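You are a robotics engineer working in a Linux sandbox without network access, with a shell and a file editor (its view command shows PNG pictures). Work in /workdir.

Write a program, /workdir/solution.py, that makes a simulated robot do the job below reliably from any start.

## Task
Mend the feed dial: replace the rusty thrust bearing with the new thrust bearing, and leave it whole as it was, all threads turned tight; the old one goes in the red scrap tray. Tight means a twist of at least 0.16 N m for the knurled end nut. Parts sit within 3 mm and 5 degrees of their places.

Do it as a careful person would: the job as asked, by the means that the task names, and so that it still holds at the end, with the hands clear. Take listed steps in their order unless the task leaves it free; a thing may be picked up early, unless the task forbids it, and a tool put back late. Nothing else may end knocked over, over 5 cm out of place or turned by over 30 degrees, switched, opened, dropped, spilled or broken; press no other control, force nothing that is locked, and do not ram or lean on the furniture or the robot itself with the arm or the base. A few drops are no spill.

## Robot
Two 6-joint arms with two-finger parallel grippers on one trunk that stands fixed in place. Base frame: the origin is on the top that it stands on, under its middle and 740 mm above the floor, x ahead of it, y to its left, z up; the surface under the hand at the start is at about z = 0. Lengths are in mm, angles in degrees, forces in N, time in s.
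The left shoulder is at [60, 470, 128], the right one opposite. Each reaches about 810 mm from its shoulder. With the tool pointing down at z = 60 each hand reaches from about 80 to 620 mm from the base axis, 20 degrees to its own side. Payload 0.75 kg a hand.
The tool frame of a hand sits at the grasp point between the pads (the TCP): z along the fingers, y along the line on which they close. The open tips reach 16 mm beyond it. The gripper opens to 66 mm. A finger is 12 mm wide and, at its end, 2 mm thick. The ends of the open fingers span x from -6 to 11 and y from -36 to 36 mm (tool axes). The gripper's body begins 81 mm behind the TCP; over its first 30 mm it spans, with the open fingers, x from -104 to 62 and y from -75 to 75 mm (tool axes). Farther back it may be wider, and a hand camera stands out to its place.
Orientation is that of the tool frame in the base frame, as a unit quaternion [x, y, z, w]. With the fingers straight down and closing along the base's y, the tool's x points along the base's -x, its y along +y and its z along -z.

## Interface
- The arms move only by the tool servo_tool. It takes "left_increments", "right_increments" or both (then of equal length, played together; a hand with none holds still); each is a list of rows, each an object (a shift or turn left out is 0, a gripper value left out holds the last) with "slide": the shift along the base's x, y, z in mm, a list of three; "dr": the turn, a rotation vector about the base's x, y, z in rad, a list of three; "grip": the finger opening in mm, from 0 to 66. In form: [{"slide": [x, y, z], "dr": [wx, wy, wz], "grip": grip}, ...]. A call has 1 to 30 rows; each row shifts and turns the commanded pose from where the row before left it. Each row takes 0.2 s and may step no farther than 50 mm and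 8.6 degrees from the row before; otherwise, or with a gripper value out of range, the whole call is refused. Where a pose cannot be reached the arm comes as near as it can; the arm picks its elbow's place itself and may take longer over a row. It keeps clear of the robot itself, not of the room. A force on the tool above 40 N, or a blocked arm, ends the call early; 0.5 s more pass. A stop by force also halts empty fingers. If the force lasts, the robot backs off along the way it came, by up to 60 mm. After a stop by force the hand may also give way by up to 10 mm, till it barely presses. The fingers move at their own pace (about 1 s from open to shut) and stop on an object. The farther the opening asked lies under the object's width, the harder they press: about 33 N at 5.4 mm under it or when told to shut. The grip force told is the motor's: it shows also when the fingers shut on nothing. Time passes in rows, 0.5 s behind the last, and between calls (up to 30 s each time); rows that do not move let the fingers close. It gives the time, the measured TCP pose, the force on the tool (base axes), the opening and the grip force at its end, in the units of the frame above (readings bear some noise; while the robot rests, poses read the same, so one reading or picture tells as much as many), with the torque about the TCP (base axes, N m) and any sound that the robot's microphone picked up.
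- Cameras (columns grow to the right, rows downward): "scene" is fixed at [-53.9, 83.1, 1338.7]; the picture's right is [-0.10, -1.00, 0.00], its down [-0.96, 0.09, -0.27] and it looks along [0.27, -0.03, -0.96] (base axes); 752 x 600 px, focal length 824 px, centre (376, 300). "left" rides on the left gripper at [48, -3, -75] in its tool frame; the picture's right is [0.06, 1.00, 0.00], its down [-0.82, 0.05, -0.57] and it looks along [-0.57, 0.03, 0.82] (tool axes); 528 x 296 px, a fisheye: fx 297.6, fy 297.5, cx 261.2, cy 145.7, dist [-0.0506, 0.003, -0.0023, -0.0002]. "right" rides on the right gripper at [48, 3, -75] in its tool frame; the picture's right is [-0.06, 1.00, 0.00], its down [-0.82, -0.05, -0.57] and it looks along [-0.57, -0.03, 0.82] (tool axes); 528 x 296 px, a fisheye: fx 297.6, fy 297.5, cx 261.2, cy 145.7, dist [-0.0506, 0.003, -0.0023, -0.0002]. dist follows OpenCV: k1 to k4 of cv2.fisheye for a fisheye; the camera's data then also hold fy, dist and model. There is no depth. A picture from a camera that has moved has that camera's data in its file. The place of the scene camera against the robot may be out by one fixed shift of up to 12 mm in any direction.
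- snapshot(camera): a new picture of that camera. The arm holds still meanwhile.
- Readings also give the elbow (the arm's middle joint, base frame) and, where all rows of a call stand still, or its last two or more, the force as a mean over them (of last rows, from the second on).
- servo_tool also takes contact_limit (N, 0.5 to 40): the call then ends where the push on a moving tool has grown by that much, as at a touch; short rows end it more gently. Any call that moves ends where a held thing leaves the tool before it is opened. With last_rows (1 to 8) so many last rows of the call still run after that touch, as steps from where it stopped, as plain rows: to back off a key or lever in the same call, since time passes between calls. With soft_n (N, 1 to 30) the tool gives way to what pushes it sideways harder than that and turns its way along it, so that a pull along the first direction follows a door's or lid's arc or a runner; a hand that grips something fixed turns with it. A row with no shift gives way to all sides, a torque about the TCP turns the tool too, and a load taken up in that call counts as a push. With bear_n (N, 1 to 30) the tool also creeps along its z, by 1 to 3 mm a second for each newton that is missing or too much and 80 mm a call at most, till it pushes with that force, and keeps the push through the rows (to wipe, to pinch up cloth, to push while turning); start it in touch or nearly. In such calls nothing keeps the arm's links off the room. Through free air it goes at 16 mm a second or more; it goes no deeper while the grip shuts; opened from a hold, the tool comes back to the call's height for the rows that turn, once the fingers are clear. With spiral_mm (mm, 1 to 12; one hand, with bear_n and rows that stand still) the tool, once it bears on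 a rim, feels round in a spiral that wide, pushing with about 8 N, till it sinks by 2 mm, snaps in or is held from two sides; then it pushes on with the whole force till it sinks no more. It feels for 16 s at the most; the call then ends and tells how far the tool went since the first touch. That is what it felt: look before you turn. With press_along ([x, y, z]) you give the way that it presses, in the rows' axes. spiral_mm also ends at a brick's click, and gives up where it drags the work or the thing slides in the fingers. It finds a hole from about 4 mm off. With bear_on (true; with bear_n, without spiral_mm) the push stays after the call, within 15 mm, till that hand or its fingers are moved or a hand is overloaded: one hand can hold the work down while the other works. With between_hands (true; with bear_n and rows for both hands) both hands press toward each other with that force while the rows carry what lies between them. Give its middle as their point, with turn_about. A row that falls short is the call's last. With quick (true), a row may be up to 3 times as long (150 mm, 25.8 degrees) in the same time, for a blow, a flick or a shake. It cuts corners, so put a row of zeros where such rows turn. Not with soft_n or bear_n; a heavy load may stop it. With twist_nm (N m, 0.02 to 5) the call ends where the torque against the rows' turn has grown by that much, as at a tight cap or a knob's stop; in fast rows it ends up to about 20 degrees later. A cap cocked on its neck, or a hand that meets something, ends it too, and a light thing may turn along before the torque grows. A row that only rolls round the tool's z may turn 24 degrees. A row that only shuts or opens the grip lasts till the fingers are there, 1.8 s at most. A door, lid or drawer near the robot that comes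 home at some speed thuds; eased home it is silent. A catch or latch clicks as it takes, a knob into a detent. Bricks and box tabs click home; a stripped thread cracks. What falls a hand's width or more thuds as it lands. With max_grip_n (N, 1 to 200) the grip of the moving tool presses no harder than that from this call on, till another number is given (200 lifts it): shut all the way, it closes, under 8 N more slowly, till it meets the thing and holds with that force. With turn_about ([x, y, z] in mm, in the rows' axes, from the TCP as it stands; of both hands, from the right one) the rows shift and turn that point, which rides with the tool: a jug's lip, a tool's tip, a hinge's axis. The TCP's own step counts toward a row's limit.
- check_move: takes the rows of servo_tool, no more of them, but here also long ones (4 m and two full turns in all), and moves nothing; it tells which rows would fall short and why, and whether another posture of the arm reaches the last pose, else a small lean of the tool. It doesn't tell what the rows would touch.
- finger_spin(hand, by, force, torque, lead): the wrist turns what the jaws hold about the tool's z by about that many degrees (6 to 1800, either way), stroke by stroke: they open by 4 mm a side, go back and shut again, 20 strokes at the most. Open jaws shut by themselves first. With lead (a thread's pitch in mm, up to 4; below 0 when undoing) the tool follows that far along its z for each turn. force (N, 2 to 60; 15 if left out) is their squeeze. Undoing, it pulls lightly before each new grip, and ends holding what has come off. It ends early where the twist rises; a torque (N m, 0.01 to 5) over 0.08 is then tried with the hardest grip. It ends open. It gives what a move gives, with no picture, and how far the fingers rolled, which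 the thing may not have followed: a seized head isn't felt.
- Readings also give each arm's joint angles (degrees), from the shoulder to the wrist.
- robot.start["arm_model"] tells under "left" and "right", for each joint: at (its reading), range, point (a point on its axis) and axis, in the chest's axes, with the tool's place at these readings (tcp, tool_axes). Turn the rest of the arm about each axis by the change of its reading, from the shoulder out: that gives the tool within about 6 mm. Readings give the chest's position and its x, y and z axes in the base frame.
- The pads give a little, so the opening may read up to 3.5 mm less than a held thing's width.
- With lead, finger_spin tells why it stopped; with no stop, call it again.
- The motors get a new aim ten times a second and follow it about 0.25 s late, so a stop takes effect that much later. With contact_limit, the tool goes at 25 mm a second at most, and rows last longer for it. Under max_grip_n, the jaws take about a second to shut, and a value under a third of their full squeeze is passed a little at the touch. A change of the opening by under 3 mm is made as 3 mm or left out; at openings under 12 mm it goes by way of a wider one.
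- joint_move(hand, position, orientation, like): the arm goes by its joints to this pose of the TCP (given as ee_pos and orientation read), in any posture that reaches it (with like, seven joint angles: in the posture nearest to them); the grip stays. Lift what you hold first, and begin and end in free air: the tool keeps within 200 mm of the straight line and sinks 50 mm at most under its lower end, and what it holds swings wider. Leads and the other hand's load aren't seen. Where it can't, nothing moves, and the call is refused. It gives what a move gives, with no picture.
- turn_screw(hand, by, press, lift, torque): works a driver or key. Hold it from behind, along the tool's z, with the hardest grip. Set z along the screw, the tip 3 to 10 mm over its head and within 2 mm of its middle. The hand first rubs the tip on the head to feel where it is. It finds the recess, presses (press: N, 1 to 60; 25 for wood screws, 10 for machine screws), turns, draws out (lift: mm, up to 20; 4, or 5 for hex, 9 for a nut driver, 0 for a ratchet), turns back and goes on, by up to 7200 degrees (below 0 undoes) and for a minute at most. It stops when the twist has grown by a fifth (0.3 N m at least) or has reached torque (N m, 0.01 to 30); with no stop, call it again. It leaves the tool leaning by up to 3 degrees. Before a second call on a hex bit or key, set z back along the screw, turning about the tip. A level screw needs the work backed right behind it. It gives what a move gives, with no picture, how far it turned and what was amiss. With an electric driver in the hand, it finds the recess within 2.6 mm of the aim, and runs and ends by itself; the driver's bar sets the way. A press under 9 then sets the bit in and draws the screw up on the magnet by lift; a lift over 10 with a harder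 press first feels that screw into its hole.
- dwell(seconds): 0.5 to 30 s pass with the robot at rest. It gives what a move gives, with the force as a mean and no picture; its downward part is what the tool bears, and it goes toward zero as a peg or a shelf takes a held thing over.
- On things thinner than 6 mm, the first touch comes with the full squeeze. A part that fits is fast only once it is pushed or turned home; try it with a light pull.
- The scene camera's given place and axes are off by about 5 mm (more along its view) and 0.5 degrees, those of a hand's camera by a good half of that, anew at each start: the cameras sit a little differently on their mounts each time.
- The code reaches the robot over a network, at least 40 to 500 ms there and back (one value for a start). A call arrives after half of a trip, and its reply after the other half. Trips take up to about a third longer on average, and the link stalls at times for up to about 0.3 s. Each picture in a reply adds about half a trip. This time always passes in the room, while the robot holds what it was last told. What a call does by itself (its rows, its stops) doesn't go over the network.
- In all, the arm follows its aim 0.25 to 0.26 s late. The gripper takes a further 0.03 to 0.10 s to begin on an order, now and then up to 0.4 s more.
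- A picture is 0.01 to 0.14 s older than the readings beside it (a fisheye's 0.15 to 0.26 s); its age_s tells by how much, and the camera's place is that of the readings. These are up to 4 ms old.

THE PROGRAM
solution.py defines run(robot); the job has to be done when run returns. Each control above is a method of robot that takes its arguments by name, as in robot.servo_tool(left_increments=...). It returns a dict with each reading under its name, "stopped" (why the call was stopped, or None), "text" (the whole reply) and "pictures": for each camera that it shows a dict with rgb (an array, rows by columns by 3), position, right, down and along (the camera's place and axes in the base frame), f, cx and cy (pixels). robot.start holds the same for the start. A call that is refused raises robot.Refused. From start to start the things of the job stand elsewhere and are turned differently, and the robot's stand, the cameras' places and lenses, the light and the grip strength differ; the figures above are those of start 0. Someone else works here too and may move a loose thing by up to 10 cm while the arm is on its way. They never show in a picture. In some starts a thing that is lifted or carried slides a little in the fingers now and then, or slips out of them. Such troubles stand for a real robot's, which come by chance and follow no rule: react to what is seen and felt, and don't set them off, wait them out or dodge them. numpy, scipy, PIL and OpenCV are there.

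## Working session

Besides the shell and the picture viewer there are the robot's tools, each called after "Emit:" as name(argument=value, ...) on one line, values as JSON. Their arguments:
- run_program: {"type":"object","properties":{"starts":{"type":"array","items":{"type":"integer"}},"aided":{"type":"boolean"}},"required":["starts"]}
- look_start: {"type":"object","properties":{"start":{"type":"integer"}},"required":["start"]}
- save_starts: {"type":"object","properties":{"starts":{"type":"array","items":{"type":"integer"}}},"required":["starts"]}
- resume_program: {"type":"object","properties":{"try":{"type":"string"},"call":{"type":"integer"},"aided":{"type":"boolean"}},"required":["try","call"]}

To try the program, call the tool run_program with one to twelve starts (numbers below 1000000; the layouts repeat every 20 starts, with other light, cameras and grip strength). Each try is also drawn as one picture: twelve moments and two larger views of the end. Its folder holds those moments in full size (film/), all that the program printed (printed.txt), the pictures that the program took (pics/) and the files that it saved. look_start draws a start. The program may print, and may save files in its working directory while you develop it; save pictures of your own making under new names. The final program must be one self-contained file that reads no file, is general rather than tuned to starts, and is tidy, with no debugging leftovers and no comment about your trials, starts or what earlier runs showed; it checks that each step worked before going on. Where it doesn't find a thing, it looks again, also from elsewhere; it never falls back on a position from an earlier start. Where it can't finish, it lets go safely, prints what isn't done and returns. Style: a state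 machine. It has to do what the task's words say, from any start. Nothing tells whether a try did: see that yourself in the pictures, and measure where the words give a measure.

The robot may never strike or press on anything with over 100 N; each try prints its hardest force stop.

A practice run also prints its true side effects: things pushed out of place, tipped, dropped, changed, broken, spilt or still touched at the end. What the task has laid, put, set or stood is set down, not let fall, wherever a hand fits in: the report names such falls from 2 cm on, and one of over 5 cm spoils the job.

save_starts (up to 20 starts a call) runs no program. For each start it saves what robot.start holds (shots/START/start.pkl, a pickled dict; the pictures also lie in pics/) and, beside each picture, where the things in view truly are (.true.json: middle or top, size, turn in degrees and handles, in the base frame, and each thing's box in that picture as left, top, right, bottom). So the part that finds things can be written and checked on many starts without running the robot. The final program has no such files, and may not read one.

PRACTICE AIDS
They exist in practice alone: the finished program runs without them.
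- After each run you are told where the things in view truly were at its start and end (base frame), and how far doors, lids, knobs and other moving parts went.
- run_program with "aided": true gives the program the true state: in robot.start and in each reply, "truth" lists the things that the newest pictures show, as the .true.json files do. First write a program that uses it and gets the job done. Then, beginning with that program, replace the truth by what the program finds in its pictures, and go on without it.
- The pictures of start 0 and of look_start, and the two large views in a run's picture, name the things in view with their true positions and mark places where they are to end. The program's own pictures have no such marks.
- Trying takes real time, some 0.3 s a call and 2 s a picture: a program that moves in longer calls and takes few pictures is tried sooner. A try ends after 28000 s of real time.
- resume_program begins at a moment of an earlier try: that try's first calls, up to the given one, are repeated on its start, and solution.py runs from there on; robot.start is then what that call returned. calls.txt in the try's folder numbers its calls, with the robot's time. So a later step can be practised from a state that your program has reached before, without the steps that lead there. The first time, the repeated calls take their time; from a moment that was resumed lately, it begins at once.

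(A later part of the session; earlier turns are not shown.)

```bash
cd /workdir && cat src/75_bench.py
```

```text
# ---------------------------------------------------------------------------
# The bench: finding the things on it, and choosing where the hands go
# ---------------------------------------------------------------------------
FIXED = spread(0.02, 0.01)


class Lead(namedtuple("Lead", "doubt pose")):
    """A place worth a close look for a lost part."""

    WEAK = 150


class Bench:
    def __init__(self, robot):
        self.robot, self.belief, self.table = robot, Belief(), Table()
        self.arms = [Arm(robot, side, self.belief) for side in ("left", "right")]
        self.old = Part("rusty bearing", BEARING, Finish.RUST, 70, (2.5, 9.5))
        self.new = Part("new bearing", BEARING, Finish.STEEL, 70, (2.5, 9.5))
        self.drum = Part("drum", DRUM, Finish.STEEL, 82, (2.5, 14), keeps_yaw=True)
        self.ring = Part("lock ring", RING, Finish.BLACK, 104, (2.5, 9.5), keeps_yaw=True)
        self.crank = Part("crank", CRANK, Finish.STEEL, 116, (2.5, 11), keeps_yaw=True,
                          pitches=(90, -90), handle=((0, -50, 42), 14))
        self.nut = Part("end nut", NUT, Finish.BRASS, 135, (0.8, 13), pitches=(90, 180))
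        self.parts = [self.old, self.new, self.drum, self.ring, self.crank, self.nut]
        self.new.where = Where.LOST
        self.tray = None

    def at(self, *places):
        return [part for part in self.parts if part.where in places]

    @property
    def stack(self):
        return self.at(Where.SPINDLE)

    @property
    def lost(self):
        return self.at(Where.LOST)

    def pose_of(self, part):
        return self.belief.dial @ part.on_dial if part.where is Where.SPINDLE else part.on_table

    def missing(self, part, where):
        part.on_table, part.where = self.pose_of(part), Where.LOST
        return Setback(f"the {part.name} is not seen {where}")

    # -- looking ------------------------------------------------------------
    def overviews(self, places=()):
        """Pictures from one place after another: of some given places first, then of the whole table."""
        for place in places:
            arm = self.use(max(self.arms, key=lambda arm: arm.chain.slack(hand_pose(place, 0)) + 200 * arm.calibrated))
            yield arm.look_from(self.view(arm, place, 10, 70, 290))
        for arm in self.arms:
            arm.rest()
        yield self.belief.scene_picture(self.robot.snapshot(camera="scene")["pictures"]["scene"])
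        for arm in sorted(self.arms, key=lambda arm: -arm.outward * self.belief.dial[1, 3]):
            for x, y, yaw in ((150, 190, 35), (170, 330, 10), (300, 300, 100), (150, 120, 0)):
                yield arm.look_from(hand_pose((x, y * arm.outward, 320), -yaw * arm.outward))
            arm.rest()

    def use(self, arm):
        """Clear the way for an arm, and make sure that its errors are known."""
        for other in self.arms:
            if other is not arm:
                other.rest()
        if not arm.calibrated:
            self.calibrate(arm)
        return arm

    def distrust(self, arm):
        """Have an arm's errors measured anew before its next use."""
        self.belief.loosen(arm.side)
        arm.calibrated = False

    def view(self, arm, middle, turn, back=70, height=Arm.CRUISE + 5):
        """A hand pose from which a place on the table is in view, some degrees off the arm's heading."""
        yaw = arm.chain.heading(middle) + turn
        place = arm.drawn_in(hand_pose(carry(upright((*middle[:2], 0), yaw), (-back, 0, height)), yaw))[:3, 3]
        facing = np.degrees(np.arctan2(middle[1] - place[1], middle[0] - place[0]))
        return arm.drawn_in(hand_pose(place, facing + np.clip(wrap(yaw - facing), -20, 20)))

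    def dial_views(self, arm):
        """Pictures in which the dial is made out, from one place after another."""
        for turn, back in ((10, 85), (-55, 75), (80, 65), (-20, 110), (45, 110), (10, 50)):
            picture = arm.look_from(self.view(arm, self.belief.dial[:3, 3], turn, back))
            if self.sight_dial(picture, [part for part in self.stack[:-1] if part.round]):
                yield picture

    def calibrate(self, arm):
        """Learn an arm's errors from three views of the dial; with an empty hand, also measure the stack."""
        poses = {part: [] for part in self.stack if not arm.load and (part is self.stack[-1] or not part.round)}
        views = 0
        for views, picture in enumerate(islice(self.dial_views(arm), 3), 1):
            for part in poses:
                if self.sight_on_dial(picture, part, 2.0 * (part is self.stack[-1]), sweep=180):
                    poses[part].append(part.on_dial)
        if views < 3:
            raise Setback(f"the {arm.side} camera does not make out the dial")
        arm.calibrated = True
        for part, seen in poses.items():
            if seen:
                part.on_dial = min(seen, key=lambda pose: sum(unlike(pose, other) for other in seen))
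            elif part is self.stack[-1]:
                raise self.missing(part, "on the spindle")

    def dial_shape(self, parts):
        return sum((part.shape.at(part.on_dial) for part in parts), BASE)

    def screens(self, parts):
        return [(part.shape, self.pose_of(part)) for part in parts]

    def sight_dial(self, picture, parts=()):
        """Learn from the dial's base, and from some parts on it, in a hand's picture."""
        belief, shape = self.belief, self.dial_shape(parts)
        screens = self.screens(part for part in self.stack if part not in parts)
        sight, doubt = belief.sight(picture, shape, belief.dial, FIXED, screens, on_dial=True), belief.doubt
        if sight.share < 0.7:
            belief.loosen(picture.side)
            wide = belief.sight(picture, shape, belief.dial, FIXED, screens, on_dial=True)
            if wide.share > max(sight.share + 0.08, 0.6) and wide.count >= 110:
                sight = wide
            else:
                belief.doubt = doubt
        if not convincing(sight) or sight.count < 40:
            return False
        belief.learn(sight)
        self.table.add(picture)
        return True

    def sight_part(self, picture, part, guess, shifts, sweep, screens=(), on_dial=False, tilt=0.25):
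        """The best sight of a part near a guess, over a sweep of yaws; None if there is no good one."""
        no_yaw = part.round and lean_of(guess) < 45
        doubt = spread(shifts, (tilt, tilt, 0.01 if no_yaw else 5))
        guesses = [nudged(guess, np.r_[0, 0, 0, np.radians(turn) * EZ])
                   for turn in ((0,) if no_yaw else range(-sweep, sweep + 1, 10))]
        sight = max((self.belief.sight(picture, part.shape, each, doubt, screens, on_dial) for each in guesses),
                    key=merit)
        return sight if convincing(sight) and (sight.share > 0.5 or not on_dial) else None

    def sight_on_dial(self, picture, part, rise=0.0, sweep=20):
        """Measure the yaw of a part on the spindle, and its height if that may be off by `rise`."""
        dial = self.belief.dial
        screens = [(BASE, dial)] + self.screens(other for other in self.stack if other is not part)
        sight = self.sight_part(picture, part, dial @ part.on_dial, (0.4, 0.4, rise + 0.2), sweep, screens, True)
        if not sight and rise and part.on_dial[2, 3] > part.seat[2, 3] + 3:  # it may hang askew
            sight = self.sight_part(picture, part, dial @ part.on_dial, (2, 2, 3), sweep, screens, True, tilt=8)
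        if sight and part is self.nut and is_yellow(part.face(picture, sight.pose)).sum() < 8:
            sight = None
        if sight:
            self.belief.learn(sight)
            seen = inverse(dial) @ sight.pose
            part.on_dial = upright((seen if rise else part.on_dial)[2, 3] * EZ, yaw_of(seen))
            if part.seated and part is not self.nut:
                part.on_dial[2, 3] = part.seat[2, 3]
        return sight is not None

    def sight_on_table(self, picture, part, off):
        sight = self.sight_part(picture, part, part.on_table, (off, off, 0.2), 10)
        if sight:
            self.belief.learn(sight)
            part.lay(sight.pose, part.floor)
        return sight is not None

    def sight_tray(self, picture):
        sight = self.belief.sight(picture, TRAY, self.tray, spread((8, 8, 0.2), (0.2, 0.2, 4)))
        seen = sight.share > 0.6 and sight.count > 40
        self.tray = upright((*sight.pose[:2, 3], 0), yaw_of(sight.pose)) if seen else None
        return seen

    def read_scale(self, arm):
        """The drum's scale as it stands against the dial's base, unrolled from close by on up to three sides."""
        drum, scale = self.drum, []
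        views = [self.belief.dial @ drum.seat @ grasp @ frame((50, 0, 8)) for grasp in drum.grasps()]
        costs = self.awkwardness(arm, views, 66)
        chosen = best_apart(np.where(costs < 20, -costs, -np.inf), circle(len(views)), 3, 1.3)
        for view in sorted((views[index] for index in chosen), key=arm.winding):
            picture = arm.look_from(view)
            self.sight_dial(picture, self.stack)
            dial = self.belief.dial
            sight = self.sight_part(picture, drum, dial @ drum.seat, (1, 1, 0.5), 0, [(BASE, dial)], True)
            if sight:
                self.belief.learn(sight)
                scale.append(drum.unrolled(picture, sight.pose))
        return scale

    # -- finding ------------------------------------------------------------
    def find_dial(self, picture):
        shape = self.dial_shape(part for part in self.stack if part.round)
        doubt = spread((4, 4, 0.01), (0.01, 0.01, 8))
        guesses = likely_poses(picture, shape, Table.MIDDLE, 330, range(-90, 90, 12))
        best = max((self.belief.sight(picture, shape, guess, doubt) for guess in guesses), key=lambda s: s.share)
        if best.share < 0.62:
            return False
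        self.belief["dial"][:] = (*best.pose[:2, 3], np.radians(yaw_of(best.pose)))
        self.belief.learn(self.belief.sight(picture, shape, self.belief.dial, FIXED, on_dial=True))
        self.table.add(picture)
        return True

    def find_on_spindle(self, arm, part):
        """Look whether a lost part that belongs on top of the stack is there; if lost far off, not at once."""
        top = max((below.seat[2, 3] + below.height for below in self.stack), default=FLANGE)
        if abs(part.seat[2, 3] - top) > 1 or apart(part.on_table, self.belief.dial) > 110 and not part.false_leads:
            return
        for picture in islice(self.dial_views(self.use(arm)), 3):
            for level in (top, top + THREAD_LENGTH if part is self.nut else SHOULDER):
                part.on_dial = upright(level * EZ, yaw_of(part.seat))
                if self.sight_on_dial(picture, part, 2.0, sweep=180):
                    part.where, part.pitch = Where.SPINDLE, 0
                    return

    def in_tray(self, pose):
        return self.tray is not None and np.all(abs((inverse(self.tray) @ pose)[:2, 3]) < TRAY_SIDES / 2 - 12)

    def floor_at(self, pose):
        on_plate = np.all(abs((inverse(self.belief.dial) @ pose)[:2, 3]) < PLATE_SIDES / 2)
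        return PLATE_TOP if on_plate else TRAY_FLOOR * self.in_tray(pose)

    def occupied(self, picture):
        """The cells that the dial and the parts on the table cover in a picture."""
        table, dial, eye = self.table, self.belief.dial, picture.pose[:3, 3]
        plate = shifted(dial, (dial[:3, 3] - eye) * PLATE_TOP / eye[2])
        ground = np.pad(table.places.reshape(-1, 2), ((0, 0), (0, 1)))
        cells = [table.within(part.on_table[:3, 3], part.radius + 5) for part in self.at(Where.TABLE)]
        cells += [table.inside(pose, PLATE_SIDES / 2 + 8) for pose in (dial, plate)]
        cells += [self.dial_shape(self.stack).at(dial).hides(ground, eye, 5).reshape(table.free.shape)]
        return np.any(cells, axis=0)

    def plausible(self, part, pose):
        """Whether a part may be at a place: no other thing's, and bare before the part fell."""
        taken = [self.belief.dial] + [other.on_table for other in self.at(Where.TABLE, Where.TRAY)]
        was_bare = self.table.free[self.table.within(pose[:3, 3], part.radius)].any() or self.floor_at(pose)
        return min(apart(pose, other) for other in taken) > 20 and (was_bare or part.left_at is None)

    def candidates(self, picture, part):
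        """Places anywhere on the table where a part seems to stand, with bare ground round it."""
        table = self.table
        bare, shown = table.bare(picture)
        bare |= self.occupied(picture)
        yaws = (yaw_of(part.on_table),) if part.round else range(0, 360, 10)
        for guess in likely_poses(picture, part.shape, Table.MIDDLE, 380, yaws, 40):
            around = shown & table.within(guess[:3, 3], part.span + 30) & ~table.within(guess[:3, 3], part.span + 8)
            clear = self.in_tray(guess) or (bare & around).sum() >= 0.4 * max(around.sum(), 10)
            if clear and self.plausible(part, guess):
                yield guess

    def sight_at_rest(self, picture, part, guess, off, sweep):
        screens = [(BASE + Shape(solids=[(0, 0, 22, FLANGE, SPINDLE_TOP)]), self.belief.dial)]
        sight = self.sight_part(picture, part, shifted(guess, self.floor_at(guess) * EZ), (off, off, 0.2), sweep,
                                screens + self.screens(self.stack))
        return sight if sight and sight.share > 0.42 and part.has_its_finish(picture, sight.pose) else None

    def presume(self, part, pose):
        """Take a part to lie at a pose, till a close look bears that out."""
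        part.lay(pose, self.floor_at(pose))
        part.where = Where.TRAY if part is self.old and self.in_tray(pose) else Where.TABLE
        part.identified = False

    def leads(self, picture, part):
        """Where a picture suggests that a part is: things of its shape or, if it may have toppled, of its size."""
        guesses = islice(self.candidates(picture, part), 10)
        sights = [self.sight_at_rest(picture, part, guess, 3, 0) for guess in guesses]
        leads = [(400 * (1 - sight.share) + surprise(sight), sight.pose) for sight in sights if sight]
        if part.left_at is not None:
            strays = self.table.specks(picture, self.occupied(picture), 3 * part.span + 15)
            leads += [(50 + apart(pose, part.left_at), pose) for pose in strays if self.plausible(part, pose)]
        return [Lead(doubt + Lead.WEAK * sum(apart(pose, vain) < 25 for vain in part.false_leads), pose)
                for doubt, pose in leads]

    def find_close(self, picture, part):
        """Make out from close by which way up a part lies."""
        place = upright((*part.on_table[:2, 3], 0), yaw_of(part.on_table))
        sights = [self.sight_at_rest(picture, part, place @ part.rest(pitch), 10, 180)
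                  for pitch in part.possible_pitches]
        if any(sights):
            pose = max(filter(None, sights), key=lambda sight: merit(sight, 0.5)).pose
            self.presume(part, part.by_its_scale(picture, pose) if part is self.drum else pose)
        return any(sights)

    def close_views(self, part):
        """Pictures of a part on the table, from up to four sides; of the drum, from lower down."""
        middle, dial = np.r_[part.on_table[:2, 3], part.floor], self.dial_shape(self.stack).at(self.belief.dial)
        slant = pitched(-20 * (part is self.drum))
        views = [hand_pose(middle, yaw) @ slant @ frame((0.6 * away, 0, -away))
                 for away in (85, 130, Arm.CRUISE) for yaw in range(0, 360, 20)]
        places = np.array([view[:3, 3] for view in views])
        costs = {}
        for arm in self.arms:
            hidden = np.array([dial.hides(middle[None], (view @ arm.mount)[:3, 3], 8)[0] for view in views])
            cost = self.awkwardness(arm, views, 66) + 0.1 * places[:, 2] + 30 * hidden + 5 * (not arm.calibrated)
            costs[arm] = np.where(cost < 100, cost, np.inf)
        arm = self.use(min(self.arms, key=lambda arm: np.sort(costs[arm])[4]))
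        for index in best_apart(-costs[arm], unit((places - middle)[:, :2]), 4, 0.6):
            yield arm.look_from(views[index])

    # -- planning -----------------------------------------------------------
    def relief(self, target=None):
        """The heights on the table, leaving out what stands at the target itself."""
        table, dial = self.table, self.belief.dial
        standing = [(dial, BASE), (np.eye(4), table.POST)]
        standing += [(self.pose_of(part), part.shape) for part in self.at(Where.SPINDLE, Where.TABLE)]
        things = [(table.inside(dial, PLATE_SIDES / 2 + 2), 18)]
        if self.tray is not None:
            whole = table.inside(self.tray, TRAY_SIDES / 2 + 4)
            things += [(whole, TRAY_FLOOR), (whole & ~table.inside(self.tray, TRAY_SIDES / 2 - 8), TRAY_RIM)]
        for pose, shape in standing:
            counts = target is None or apart(pose, target) > 10
            things += [(cells, height * counts) for cells, height in table.columns(shape, pose)]
        return table.relief(things)

    def awkwardness(self, arm, poses, width, target=None):
        """A cost for each of some hand poses; infinite where the arm does not reach it."""
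        crowding = self.table.crowding(self.relief(target))
        return np.array([crowding(arm.underside(pose, width)) + abs(arm.winding(pose)) / 90 + 0.3 * lean_of(pose)
                         + max(0.0, 20 - arm.chain.slack(arm.wrist_for(pose))) / 3
                         if arm.reaches(pose) else np.inf for pose in poses])

    def ways_to_take(self, arm, part, pose, pitch):
        """The grasps of a part on the table, and their costs; those that do not help it to stand cost more."""
        grasps = part.grasps(TILTS, pitch)
        costs = self.awkwardness(arm, [pose @ grasp for grasp in grasps], part.opening, pose)
        return grasps, costs + [0.4 * abs(part.attitude(inverse(grasp))[1]) + 8 * (lean_of(grasp) > 5)
                                for grasp in grasps]

    def parking_places(self, part, arm, taker):
        """Bare places where one arm can put a part down and the taker can fetch it."""
        places = self.table.places
        room = self.table.clearance(self.relief() > 0)
        from_dial = norm(places - self.belief.dial[:2, 3], axis=2)
        reach = {each: norm(places - each.chain.shoulder[:2], axis=2) for each in self.arms}
        shared = np.maximum(*reach.values()) < 590
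        usable = (room > part.span + 18) & (from_dial > 120 + part.span) & (reach[arm] > 300) & (places[..., 0] > 90)
        usable &= np.maximum(reach[arm], reach[taker]) < 570
        cost = from_dial + 0.5 * np.maximum(reach[arm], reach[taker]) - 3 * np.minimum(room, part.span + 50)
        cost += 150 * (shared & (arm is taker))
        places = places.reshape(-1, 2)
        return places[best_apart(np.where(usable, -cost, -np.inf).ravel(), places, 5, 30)]
```

```bash
cd /workdir && cat src/80_job.py
```

```text
# ---------------------------------------------------------------------------
# The job, as a state machine
# ---------------------------------------------------------------------------
class State(Enum):
    SURVEY = auto()
    CHOOSE = auto()
    SEARCH = auto()
    UNSCREW = auto()
    NOTE_SCALE = auto()
    PULL_OFF = auto()
    IDENTIFY = auto()
    PICK_UP = auto()
    PARK = auto()
    SCRAP = auto()
    PUT_ON = auto()
    ALIGN = auto()
    TIGHTEN = auto()
    INSPECT = auto()
    FINISH = auto()
    RECOVER = auto()
    GIVE_UP = auto()
    DONE = auto()


class Job:
    """Each state is the method of its name, which returns the next state or raises a Setback."""

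    STROKE = 300.0
    TWIST = 0.22

    def __init__(self, robot):
        self.bench = Bench(robot)
        self.worker = self.arm = self.part = None
        self.scale = []  # the drum's, as it stood at first
        self.tight = False
        self.inspected = self.aligned = True
        self.visits = Counter()

    def run(self, state=State.SURVEY):
        while state is not State.DONE:
            try:
                state = self.enter(state)
            except (Setback, self.bench.robot.Refused) as trouble:
                print(f"{state.name}: {trouble}")
                state = {State.GIVE_UP: State.DONE, State.RECOVER: State.CHOOSE}.get(state, State.RECOVER)

    def enter(self, state):
        self.visits[state, self.part] += 1
        if self.visits[state, self.part] > (50 if state is State.CHOOSE else 10):
            return State.GIVE_UP
        return getattr(self, state.name.lower())()

    # -- deciding -----------------------------------------------------------
    def survey(self):
        """Find the dial, and choose the arm that works on it."""
        bench = self.bench
        if not any(bench.find_dial(picture) for picture in bench.overviews()):
            raise Setback("the dial is not to be seen")
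        top = bench.belief.dial @ bench.nut.seat @ bench.nut.grasp(0)
        self.worker = self.arm = bench.use(max(bench.arms, key=lambda arm: arm.chain.slack(top)))
        bench.crank.seat = bench.crank.on_dial.copy()
        return State.SEARCH

    def search(self):
        """Look for whatever is missing from one place after another, till there is a good lead to it."""
        bench = self.bench
        for part in bench.lost:
            bench.find_on_spindle(self.worker, part)
        if not bench.lost and bench.tray is not None:
            return State.CHOOSE
        best = dict.fromkeys(bench.lost, Lead(np.inf, None))
        for picture in bench.overviews([part.left_at[:3, 3] for part in best if part.left_at is not None]):
            bench.table.add(picture)
            bench.tray = next((tray for tray in (find_tray(picture), bench.tray) if tray is not None), None)
            for part in best:
                best[part] = min([best[part], *bench.leads(picture, part)], key=lambda lead: lead.doubt)
            if bench.tray is not None and all(lead.doubt < Lead.WEAK for lead in best.values()):
                break
        for part, lead in best.items():
            if lead.pose is not None:
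                bench.presume(part, lead.pose)
        unseen = [part.name for part in bench.lost] + ["tray"] * (bench.tray is None)
        if unseen:
            raise Setback("not found: " + ", ".join(unseen))
        return State.CHOOSE

    def choose(self):
        """The next step follows from where the parts are."""
        bench = self.bench
        if self.worker is None:
            return State.SURVEY
        if bench.tray is None or bench.lost:
            return State.SEARCH
        if self.arm.load:
            self.part = self.arm.load
            upright_enough = not self.part.pitch and lean_of(self.part.in_hand) < (25 if self.part is bench.old else 5)
            well_held = upright_enough and self.arm.mishaps < 2
            if not (well_held and self.part is self.due() and self.arm is self.taker(self.part)):
                return State.PARK
            return State.SCRAP if self.part is bench.old else State.PUT_ON
        for self.part in bench.at(Where.TABLE, Where.TRAY):
            if not self.part.identified:
                return State.IDENTIFY
        self.part = bench.stack[-1] if bench.stack else None
        if self.part is bench.drum and not self.scale and self.visits[State.NOTE_SCALE, self.part] < 3:
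            return State.NOTE_SCALE
        if not self.inspected and (self.amiss() or self.tight):
            return State.INSPECT
        if self.amiss():
            return State.UNSCREW if self.part is bench.nut else State.PULL_OFF
        if self.part is bench.drum and not self.aligned and self.visits[State.ALIGN, self.part] < 6:
            return State.ALIGN
        if self.due():
            self.part = self.due()
            return State.PICK_UP
        return State.FINISH if self.tight else State.TIGHTEN

    def amiss(self):
        """Whether the stack holds the rusty bearing, or a part that is worth putting on anew."""
        bench = self.bench
        return any(part is bench.old or not part.seated and self.visits[State.PULL_OFF, part] < 4
                   for part in bench.stack if part is not bench.nut)

    def due(self):
        """The part that is next to go to its final place, unless more has to come off first."""
        bench = self.bench
        if self.amiss():
            return None
        if bench.old.where is not Where.TRAY:
            return bench.old
        return next((part for part in bench.parts[1:] if part not in bench.stack), None)

    def taker(self, part):
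        """The arm that can bring a part to its final place."""
        bench = self.bench
        if part is not bench.old or bench.tray is None:
            return self.worker
        pose = bench.tray @ part.grasp(0)
        return max(bench.arms, key=lambda arm: min(arm.chain.slack(pose), 15 + (arm is self.worker)))

    def cheapest(self, options, costs):
        if not np.isfinite(costs).any():
            raise Setback(f"no way to handle the {self.part.name} is within reach")
        return options[int(np.argmin(costs))]

    def placing(self, places, yaws, attitude=frame(), pitch=0):
        """The pose for the load, among some places and yaws, that is the easiest to bring it to."""
        bench, arm, part = self.bench, self.arm, self.part
        poses = [upright(place, yaw) @ attitude for place in places for yaw in yaws]
        costs = bench.awkwardness(arm, [pose @ inverse(part.in_hand) for pose in poses], part.opening, poses[0])
        costs += np.arange(len(poses)) // len(yaws)
        if pitch:  # it will have to be taken up and turned further
            best = np.argsort(costs)[:24]
            poses = [poses[index] for index in best]
            costs = costs[best] + [min(bench.ways_to_take(arm, part, *part.at_rest(pose, 0))[1]) for pose in poses]
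        return self.cheapest(poses, costs)

    # -- on the spindle -----------------------------------------------------
    def approach(self):
        """Bring the worker's open fingers round the top part of the stack."""
        bench, part = self.bench, self.part
        arm = self.arm = bench.use(self.worker)
        pose, grasps = bench.pose_of(part), part.grasps()
        grasp = self.cheapest(grasps, bench.awkwardness(arm, [pose @ each for each in grasps], part.opening, pose))
        arm.grip(part.opening)
        arm.travel(bench.view(arm, pose[:3, 3], arm.winding(pose @ grasp)))
        picture = arm.look()
        if not bench.sight_dial(picture):
            bench.calibrate(arm)
        elif not bench.sight_on_dial(picture, part, 1.5 * (part is bench.nut)):
            raise bench.missing(part, "on the spindle")
        goal = bench.pose_of(part) @ grasp
        above = shifted(goal, EZ * max(25, SPINDLE_TOP + 22 - goal[2, 3]))
        arm.travel(above)
        if part is bench.nut:
            arm.grip(2 * part.radius + 10)
            arm.fix_aim()
        arm.settle(above, 1.2)
        if not arm.creep(goal, 15):
            raise Setback(f"the fingers do not get round the {part.name}")
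        if part is not bench.nut:
            arm.settle(goal)

    def take_nut(self, winding):
        """Let go of the nut, wind the wrist back, measure the nut's height and grip it anew."""
        bench, arm, nut = self.bench, self.arm, self.bench.nut
        arm.grip(2 * nut.radius + 9)
        if apart(arm.pose, bench.belief.dial) > 8:
            raise Setback("the hand has slipped off the nut")
        arm.rise((bench.pose_of(nut) @ nut.grasp(0))[2, 3] + 9)
        arm.roll(arm.winding(arm.pose) - winding, 24)
        bench.sight_on_dial(arm.look(), nut, 0.8)
        nut.on_dial = frame(nut.on_dial[:3, 3])
        arm.settle(bench.pose_of(nut) @ nut.grasp(arm.yaw - yaw_of(bench.belief.dial)), 0.9)
        arm.grip(0)
        if not nut.fills(arm.width):
            raise bench.missing(nut, "between the fingers")

    def turn_nut(self, degrees, step, twist):
        """Turn the nut, near the thread's end with a light push the way it goes; False where it resists."""
        arm, nut = self.arm, self.bench.nut
        before, yaw, rise = arm.pose, arm.winding(arm.pose), nut.on_dial[2, 3] - nut.seat[2, 3]
        push = dict(bear_n=3, press_along=[0, 0, -int(np.sign(degrees))]) if rise > THREAD_LENGTH - 2.5 else {}
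        whole = arm.roll(degrees, step, twist_nm=twist, **push)
        if push and whole and degrees > 0:
            arm.strain = -arm.PRELOAD * EZ
        rise += PITCH * (arm.winding(arm.pose) - yaw) / 360
        nut.on_dial = shifted(nut.seat, EZ * np.clip(rise, 0, THREAD_LENGTH))
        return whole and nut.fills(arm.width) and apart(arm.pose, before) < 4

    def unscrew(self):
        """Turn the nut back under a light pull till it rises with the hand."""
        self.approach()
        bench, arm, nut = self.bench, self.arm, self.bench.nut
        jammed = self.tight = False
        for _ in range(16):
            self.take_nut(-self.STROKE / 2 + 25 * jammed)
            in_hand, height = inverse(arm.pose) @ bench.pose_of(nut), arm.pose[2, 3]
            if jammed:
                self.turn_nut(25, 8, self.TWIST)
            for share in (0.1, 0.45, 0.45):
                turned = self.turn_nut(-share * self.STROKE, 14, 1.0 if nut.seated else self.TWIST)
                if arm.pose[2, 3] > height + 5 and arm.push > -13 and nut.fills(arm.width) and not nut.seated:
                    arm.seize(nut, arm.pose @ in_hand)
                    return self.lift_off()
                jammed = not turned and not nut.seated
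                if not turned:
                    break
        raise Setback("the nut does not come off")

    def tighten(self):
        """Run the nut down; it is tight once it has twice withstood the twist, the second time slowly."""
        self.approach()
        arm, nut = self.arm, self.bench.nut
        stops = 0
        for _ in range(16):
            self.take_nut(self.STROKE / 2)
            if stops and not nut.seated:
                print("The nut binds above its seat.")
                self.withdraw()
                return State.UNSCREW
            self.turn_nut(*((60, 3) if stops else (self.STROKE, 10)), self.TWIST)
            stops = stops + 1 if "torque" in arm.stop else 0
            if stops == 2:
                self.tight, self.inspected = True, False
                self.withdraw()
                return State.CHOOSE
        raise Setback("the nut does not get tight")

    def withdraw(self):
        """Open the fingers a little and draw them up clear of the stack."""
        arm, part = self.arm, self.part
        if part.fills(arm.width):
            arm.grip(arm.width + 10)
        if not arm.rise(max(SPINDLE_TOP, part.on_dial[2, 3] + part.height) + 23):
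            raise Setback("the hand is caught on the dial")

    def lift_off(self):
        """Draw the load up the spindle till it is clear of it; if it sticks, put it back."""
        arm, part, start = self.arm, self.part, self.arm.pose
        if not arm.rise(start[2, 3] + SPINDLE_TOP + 8 - arm.foot, 12):
            arm.creep(start, 8, play=0.5)
            arm.release(Where.SPINDLE)
            raise Setback(f"the {part.name} sticks on the spindle")
        return State.CHOOSE

    def note_scale(self):
        """Note how the drum's scale stands before the drum comes off."""
        self.arm = self.bench.use(self.worker)
        self.scale = self.bench.read_scale(self.arm)
        if not self.scale:
            raise Setback("the drum's scale is not made out")
        return State.CHOOSE

    def align(self):
        """Turn the drum on the spindle till its scale stands as it did."""
        bench, drum = self.bench, self.part
        arm = self.arm = bench.use(self.worker)
        turn, agreement = turn_between(self.scale, bench.read_scale(arm))
        if agreement < 0.3:
            raise Setback("the drum's scale is not made out")
        self.aligned = abs(turn) <= 2
        if not self.aligned:
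            self.approach()
            arm.grip(0)
            if not drum.fills(arm.width):
                raise bench.missing(drum, "between the fingers")
            pose = bench.pose_of(drum)
            arm.move(pose @ upright(0, -np.clip(turn, -70, 70)) @ inverse(pose) @ arm.pose)
            self.withdraw()
        return State.CHOOSE

    def pull_off(self):
        self.aligned &= self.part is not self.bench.drum
        self.approach()
        self.arm.seize(self.part, self.bench.pose_of(self.part))
        return self.lift_off()

    def put_on(self):
        """Thread the load on the spindle, and let it go on its seat."""
        bench, arm, part = self.bench, self.bench.use(self.arm), self.part
        seat = bench.belief.dial @ part.seat
        yaws = [yaw_of(seat)] if part.keeps_yaw else range(0, 360, 15)
        yaw = yaw_of(self.placing([(*seat[:2, 3], SPINDLE_TOP + 4)], yaws))

        def hand_at(foot):
            return upright(bench.belief.dial[:3, 3] + foot * EZ, yaw) @ inverse(part.in_hand)

        seen = 0
        for side in (50, -50):
            hand = hand_at(SPINDLE_TOP)
            arm.travel(arm.over(shifted(hand, side * hand[:3, 1])))
            seen += bench.sight_dial(arm.look(), bench.stack)
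        if not seen:
            bench.calibrate(arm)
        if lean_of(part.in_hand) > 5:
            return State.CHOOSE
        arm.travel(hand_at(SPINDLE_TOP + 14))
        arm.settle(hand_at(SPINDLE_TOP + 10), 1.0)
        bench.sight_dial(arm.look(), bench.stack)
        arm.settle(hand_at(SPINDLE_TOP + 5), 0.4)
        level, leeway = (seat[2, 3] + THREAD_LENGTH, 3) if part is bench.nut else (seat[2, 3], 7)
        for foot, stride, play in ((SHOULDER + 4, 4, 0), (SHOULDER - 6, 4, 0.3), (0, 10, 0.6)):
            foot = max(foot, level - 0.5)
            while arm.foot > foot + 1 and not arm.creep(hand_at(foot), stride, play) and arm.foot > level + leeway:
                if not arm.feel_for_hole():
                    bench.distrust(arm)
                    raise Setback(f"the {part.name} does not go down the spindle")
            if apart(arm.pose @ part.in_hand, bench.belief.dial) > 6:
                bench.distrust(arm)
                raise Setback(f"the {part.name} has missed the spindle")
            if arm.foot < level + leeway:
                break
        part.on_dial = upright(level * EZ, yaw_of(inverse(bench.belief.dial) @ arm.release(Where.LOST)))
        self.inspected = False
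        self.withdraw()
        if not bench.sight_on_dial(arm.look(), part, 2.0):
            raise bench.missing(part, "on its seat")
        part.where = Where.SPINDLE
        return State.CHOOSE

    # -- on the table -------------------------------------------------------
    def identify(self):
        """Look from close by at a part that has been found or turned, till two views agree on how it lies."""
        bench, part = self.bench, self.part
        lead, seen = part.on_table, []
        for picture in bench.close_views(part):
            if bench.find_close(picture, part):
                if any(unlike(pose, part.on_table) < 18 for pose in seen):
                    part.identified, part.false_leads = True, []
                    return State.CHOOSE
                seen.append(part.on_table)
        part.false_leads.append(lead)
        raise bench.missing(part, "from close by")

    def pick_up(self):
        bench, part = self.bench, self.part
        taker = self.taker(part)
        options, costs = [], []
        for arm in bench.arms:
            grasps, cost = bench.ways_to_take(arm, part, part.on_table, part.pitch)
            if part.keeps_yaw and arm is taker and not part.pitch:
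                seat = bench.belief.dial @ part.seat
                cost += np.minimum(bench.awkwardness(arm, [seat @ grasp for grasp in grasps], part.opening, seat), 50)
            options += [(arm, grasp) for grasp in grasps]
            costs += list(cost + 15 * (arm is not taker))
        arm, grasp = self.cheapest(options, costs)
        self.arm = bench.use(arm)
        arm.grip(part.opening)
        arm.travel(part.on_table @ grasp @ frame(-50 * EZ))
        for back, off in ((22, 6), (0, 2), (0, 1)):
            if not bench.sight_on_table(arm.look(), part, off):
                raise bench.missing(part, "where it was")
            goal = part.on_table @ grasp @ frame(-back * EZ)
            if arm.creep(goal, 15):
                arm.settle(goal, 1.0)
            elif arm.pose[2, 3] < goal[2, 3] + 4:  # the tips are on the table
                arm.rise(arm.pose[2, 3] + 2.5)
                break
            else:
                raise Setback(f"the fingers do not get round the {part.name}")
        arm.seize(part, part.on_table)
        bench.table.free |= bench.table.within(part.on_table[:3, 3], part.span + 8)
        arm.move(arm.drawn_in(shifted(arm.pose, 30 * EZ), 8), step=10)
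        return State.CHOOSE

    def set_down(self, pose, floor, where):
        """Lower the load to a pose, let it go and rise."""
        bench, arm, part = self.bench, self.arm, self.part
        plain = not part.pitch and lean_of(part.in_hand) < 25
        above = shifted(pose @ inverse(part.in_hand), 25 * EZ)
        arm.move(above, step=10)
        arm.settle(above, 2)
        arm.creep(pose @ inverse(part.in_hand), 8, play=2)
        if arm.foot > pose[2, 3] + (5 if plain else 15):
            bench.table.free &= ~bench.table.within(pose[:3, 3], 40)
            raise Setback(f"something is in the way under the {part.name}")
        part.lay(arm.release(where), floor)
        part.identified = plain
        arm.move(arm.drawn_in(shifted(arm.pose, 45 * EZ), 8), step=10)

    def park(self):
        """Put the load down on the table, as near to standing as the grasp allows."""
        bench, arm, part = self.bench, self.arm, self.part
        places = [(*place, 0) for place in bench.parking_places(part, arm, self.taker(part))]
        if not places:
            raise Setback(f"there is no room for the {part.name}")
        pose = self.placing(places, range(0, 360, 20), *part.attitude(part.in_hand))
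        arm.travel(shifted(pose @ inverse(part.in_hand), 60 * EZ))
        arm.look()
        self.set_down(pose, 0.0, Where.TABLE)
        if part.identified and not bench.sight_on_table(arm.look(), part, 3):
            raise bench.missing(part, "where it was put")
        return State.CHOOSE

    def scrap(self):
        bench, arm, part = self.bench, self.arm, self.part
        pose = self.placing([(*bench.tray[:2, 3], TRAY_FLOOR)], range(0, 360, 15))
        arm.travel(shifted(pose @ inverse(part.in_hand), 60 * EZ))
        if not bench.sight_tray(arm.look()):
            raise Setback("the tray is not where it was")
        self.set_down(upright((*bench.tray[:2, 3], TRAY_FLOOR), yaw_of(pose)), TRAY_FLOOR, Where.TRAY)
        picture = arm.look()
        if not bench.sight_on_table(picture, part, 3):
            raise bench.missing(part, "where it was put")
        ground = colours_round(picture, part.on_table, part.radius + 9)
        if is_red(ground).sum() <= len(ground) / 2:
            bench.tray = None
            raise bench.missing(part, "in the tray")
        return State.CHOOSE

    # -- ending -------------------------------------------------------------
    def inspect(self):
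        """Measure from three sides how the stack sits."""
        bench = self.bench
        self.worker.calibrated = False
        bench.use(self.worker)
        self.inspected = True
        self.tight &= bench.nut in bench.stack and bench.nut.seated
        return State.CHOOSE

    def finish(self):
        for arm in self.bench.arms:
            arm.rest()
        print("The feed dial has its new bearing, the nut is tight, and the old bearing is in the tray.")
        if not self.aligned:
            print("Not done: the drum's scale is not known to stand as it did.")
        return State.DONE

    def recover(self):
        """Open empty fingers and rise clear of everything before the next try."""
        self.inspected = False
        for arm in self.bench.arms:
            arm.mishaps += 1
            for attempt in range(4):
                if arm.pose[2, 3] > SPINDLE_TOP + 35:
                    break
                if arm.load and attempt == 2:
                    arm.release(Where.LOST)
                if not arm.load:
                    arm.grip(arm.width + 10)
                if not arm.rise(SPINDLE_TOP + 40, 12):
                    off = (arm.pose[:3, 3] - self.bench.belief.dial[:3, 3]) * (1, 1, 0)
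                    free = -off if norm(off) < 30 else 15 * unit(off)
                    arm.move(shifted(arm.pose, free - arm.strain - 2 * EZ), step=5)
        return State.CHOOSE

    def give_up(self):
        """Say what is left to do, put down what is held, and draw the hands back."""
        bench = self.bench
        undone = [f"the {part.name} is not on the spindle" for part in bench.parts[1:] if part not in bench.stack]
        undone += ["the rusty bearing is not in the tray"] * (bench.old.where is not Where.TRAY)
        print("Not done: " + "; ".join(undone + ["the nut is not known to be tight"] * (not self.tight)))
        self.recover()
        for self.arm in bench.arms:
            arm, self.part = self.arm, self.arm.load
            if arm.load:
                with suppress(Setback):
                    self.park()
            if arm.load:
                arm.creep(shifted(arm.pose, -arm.foot * EZ), 10, play=2)
                arm.release(Where.LOST)
            arm.rest()
        return State.DONE


def run(robot):
    Job(robot).run()
```

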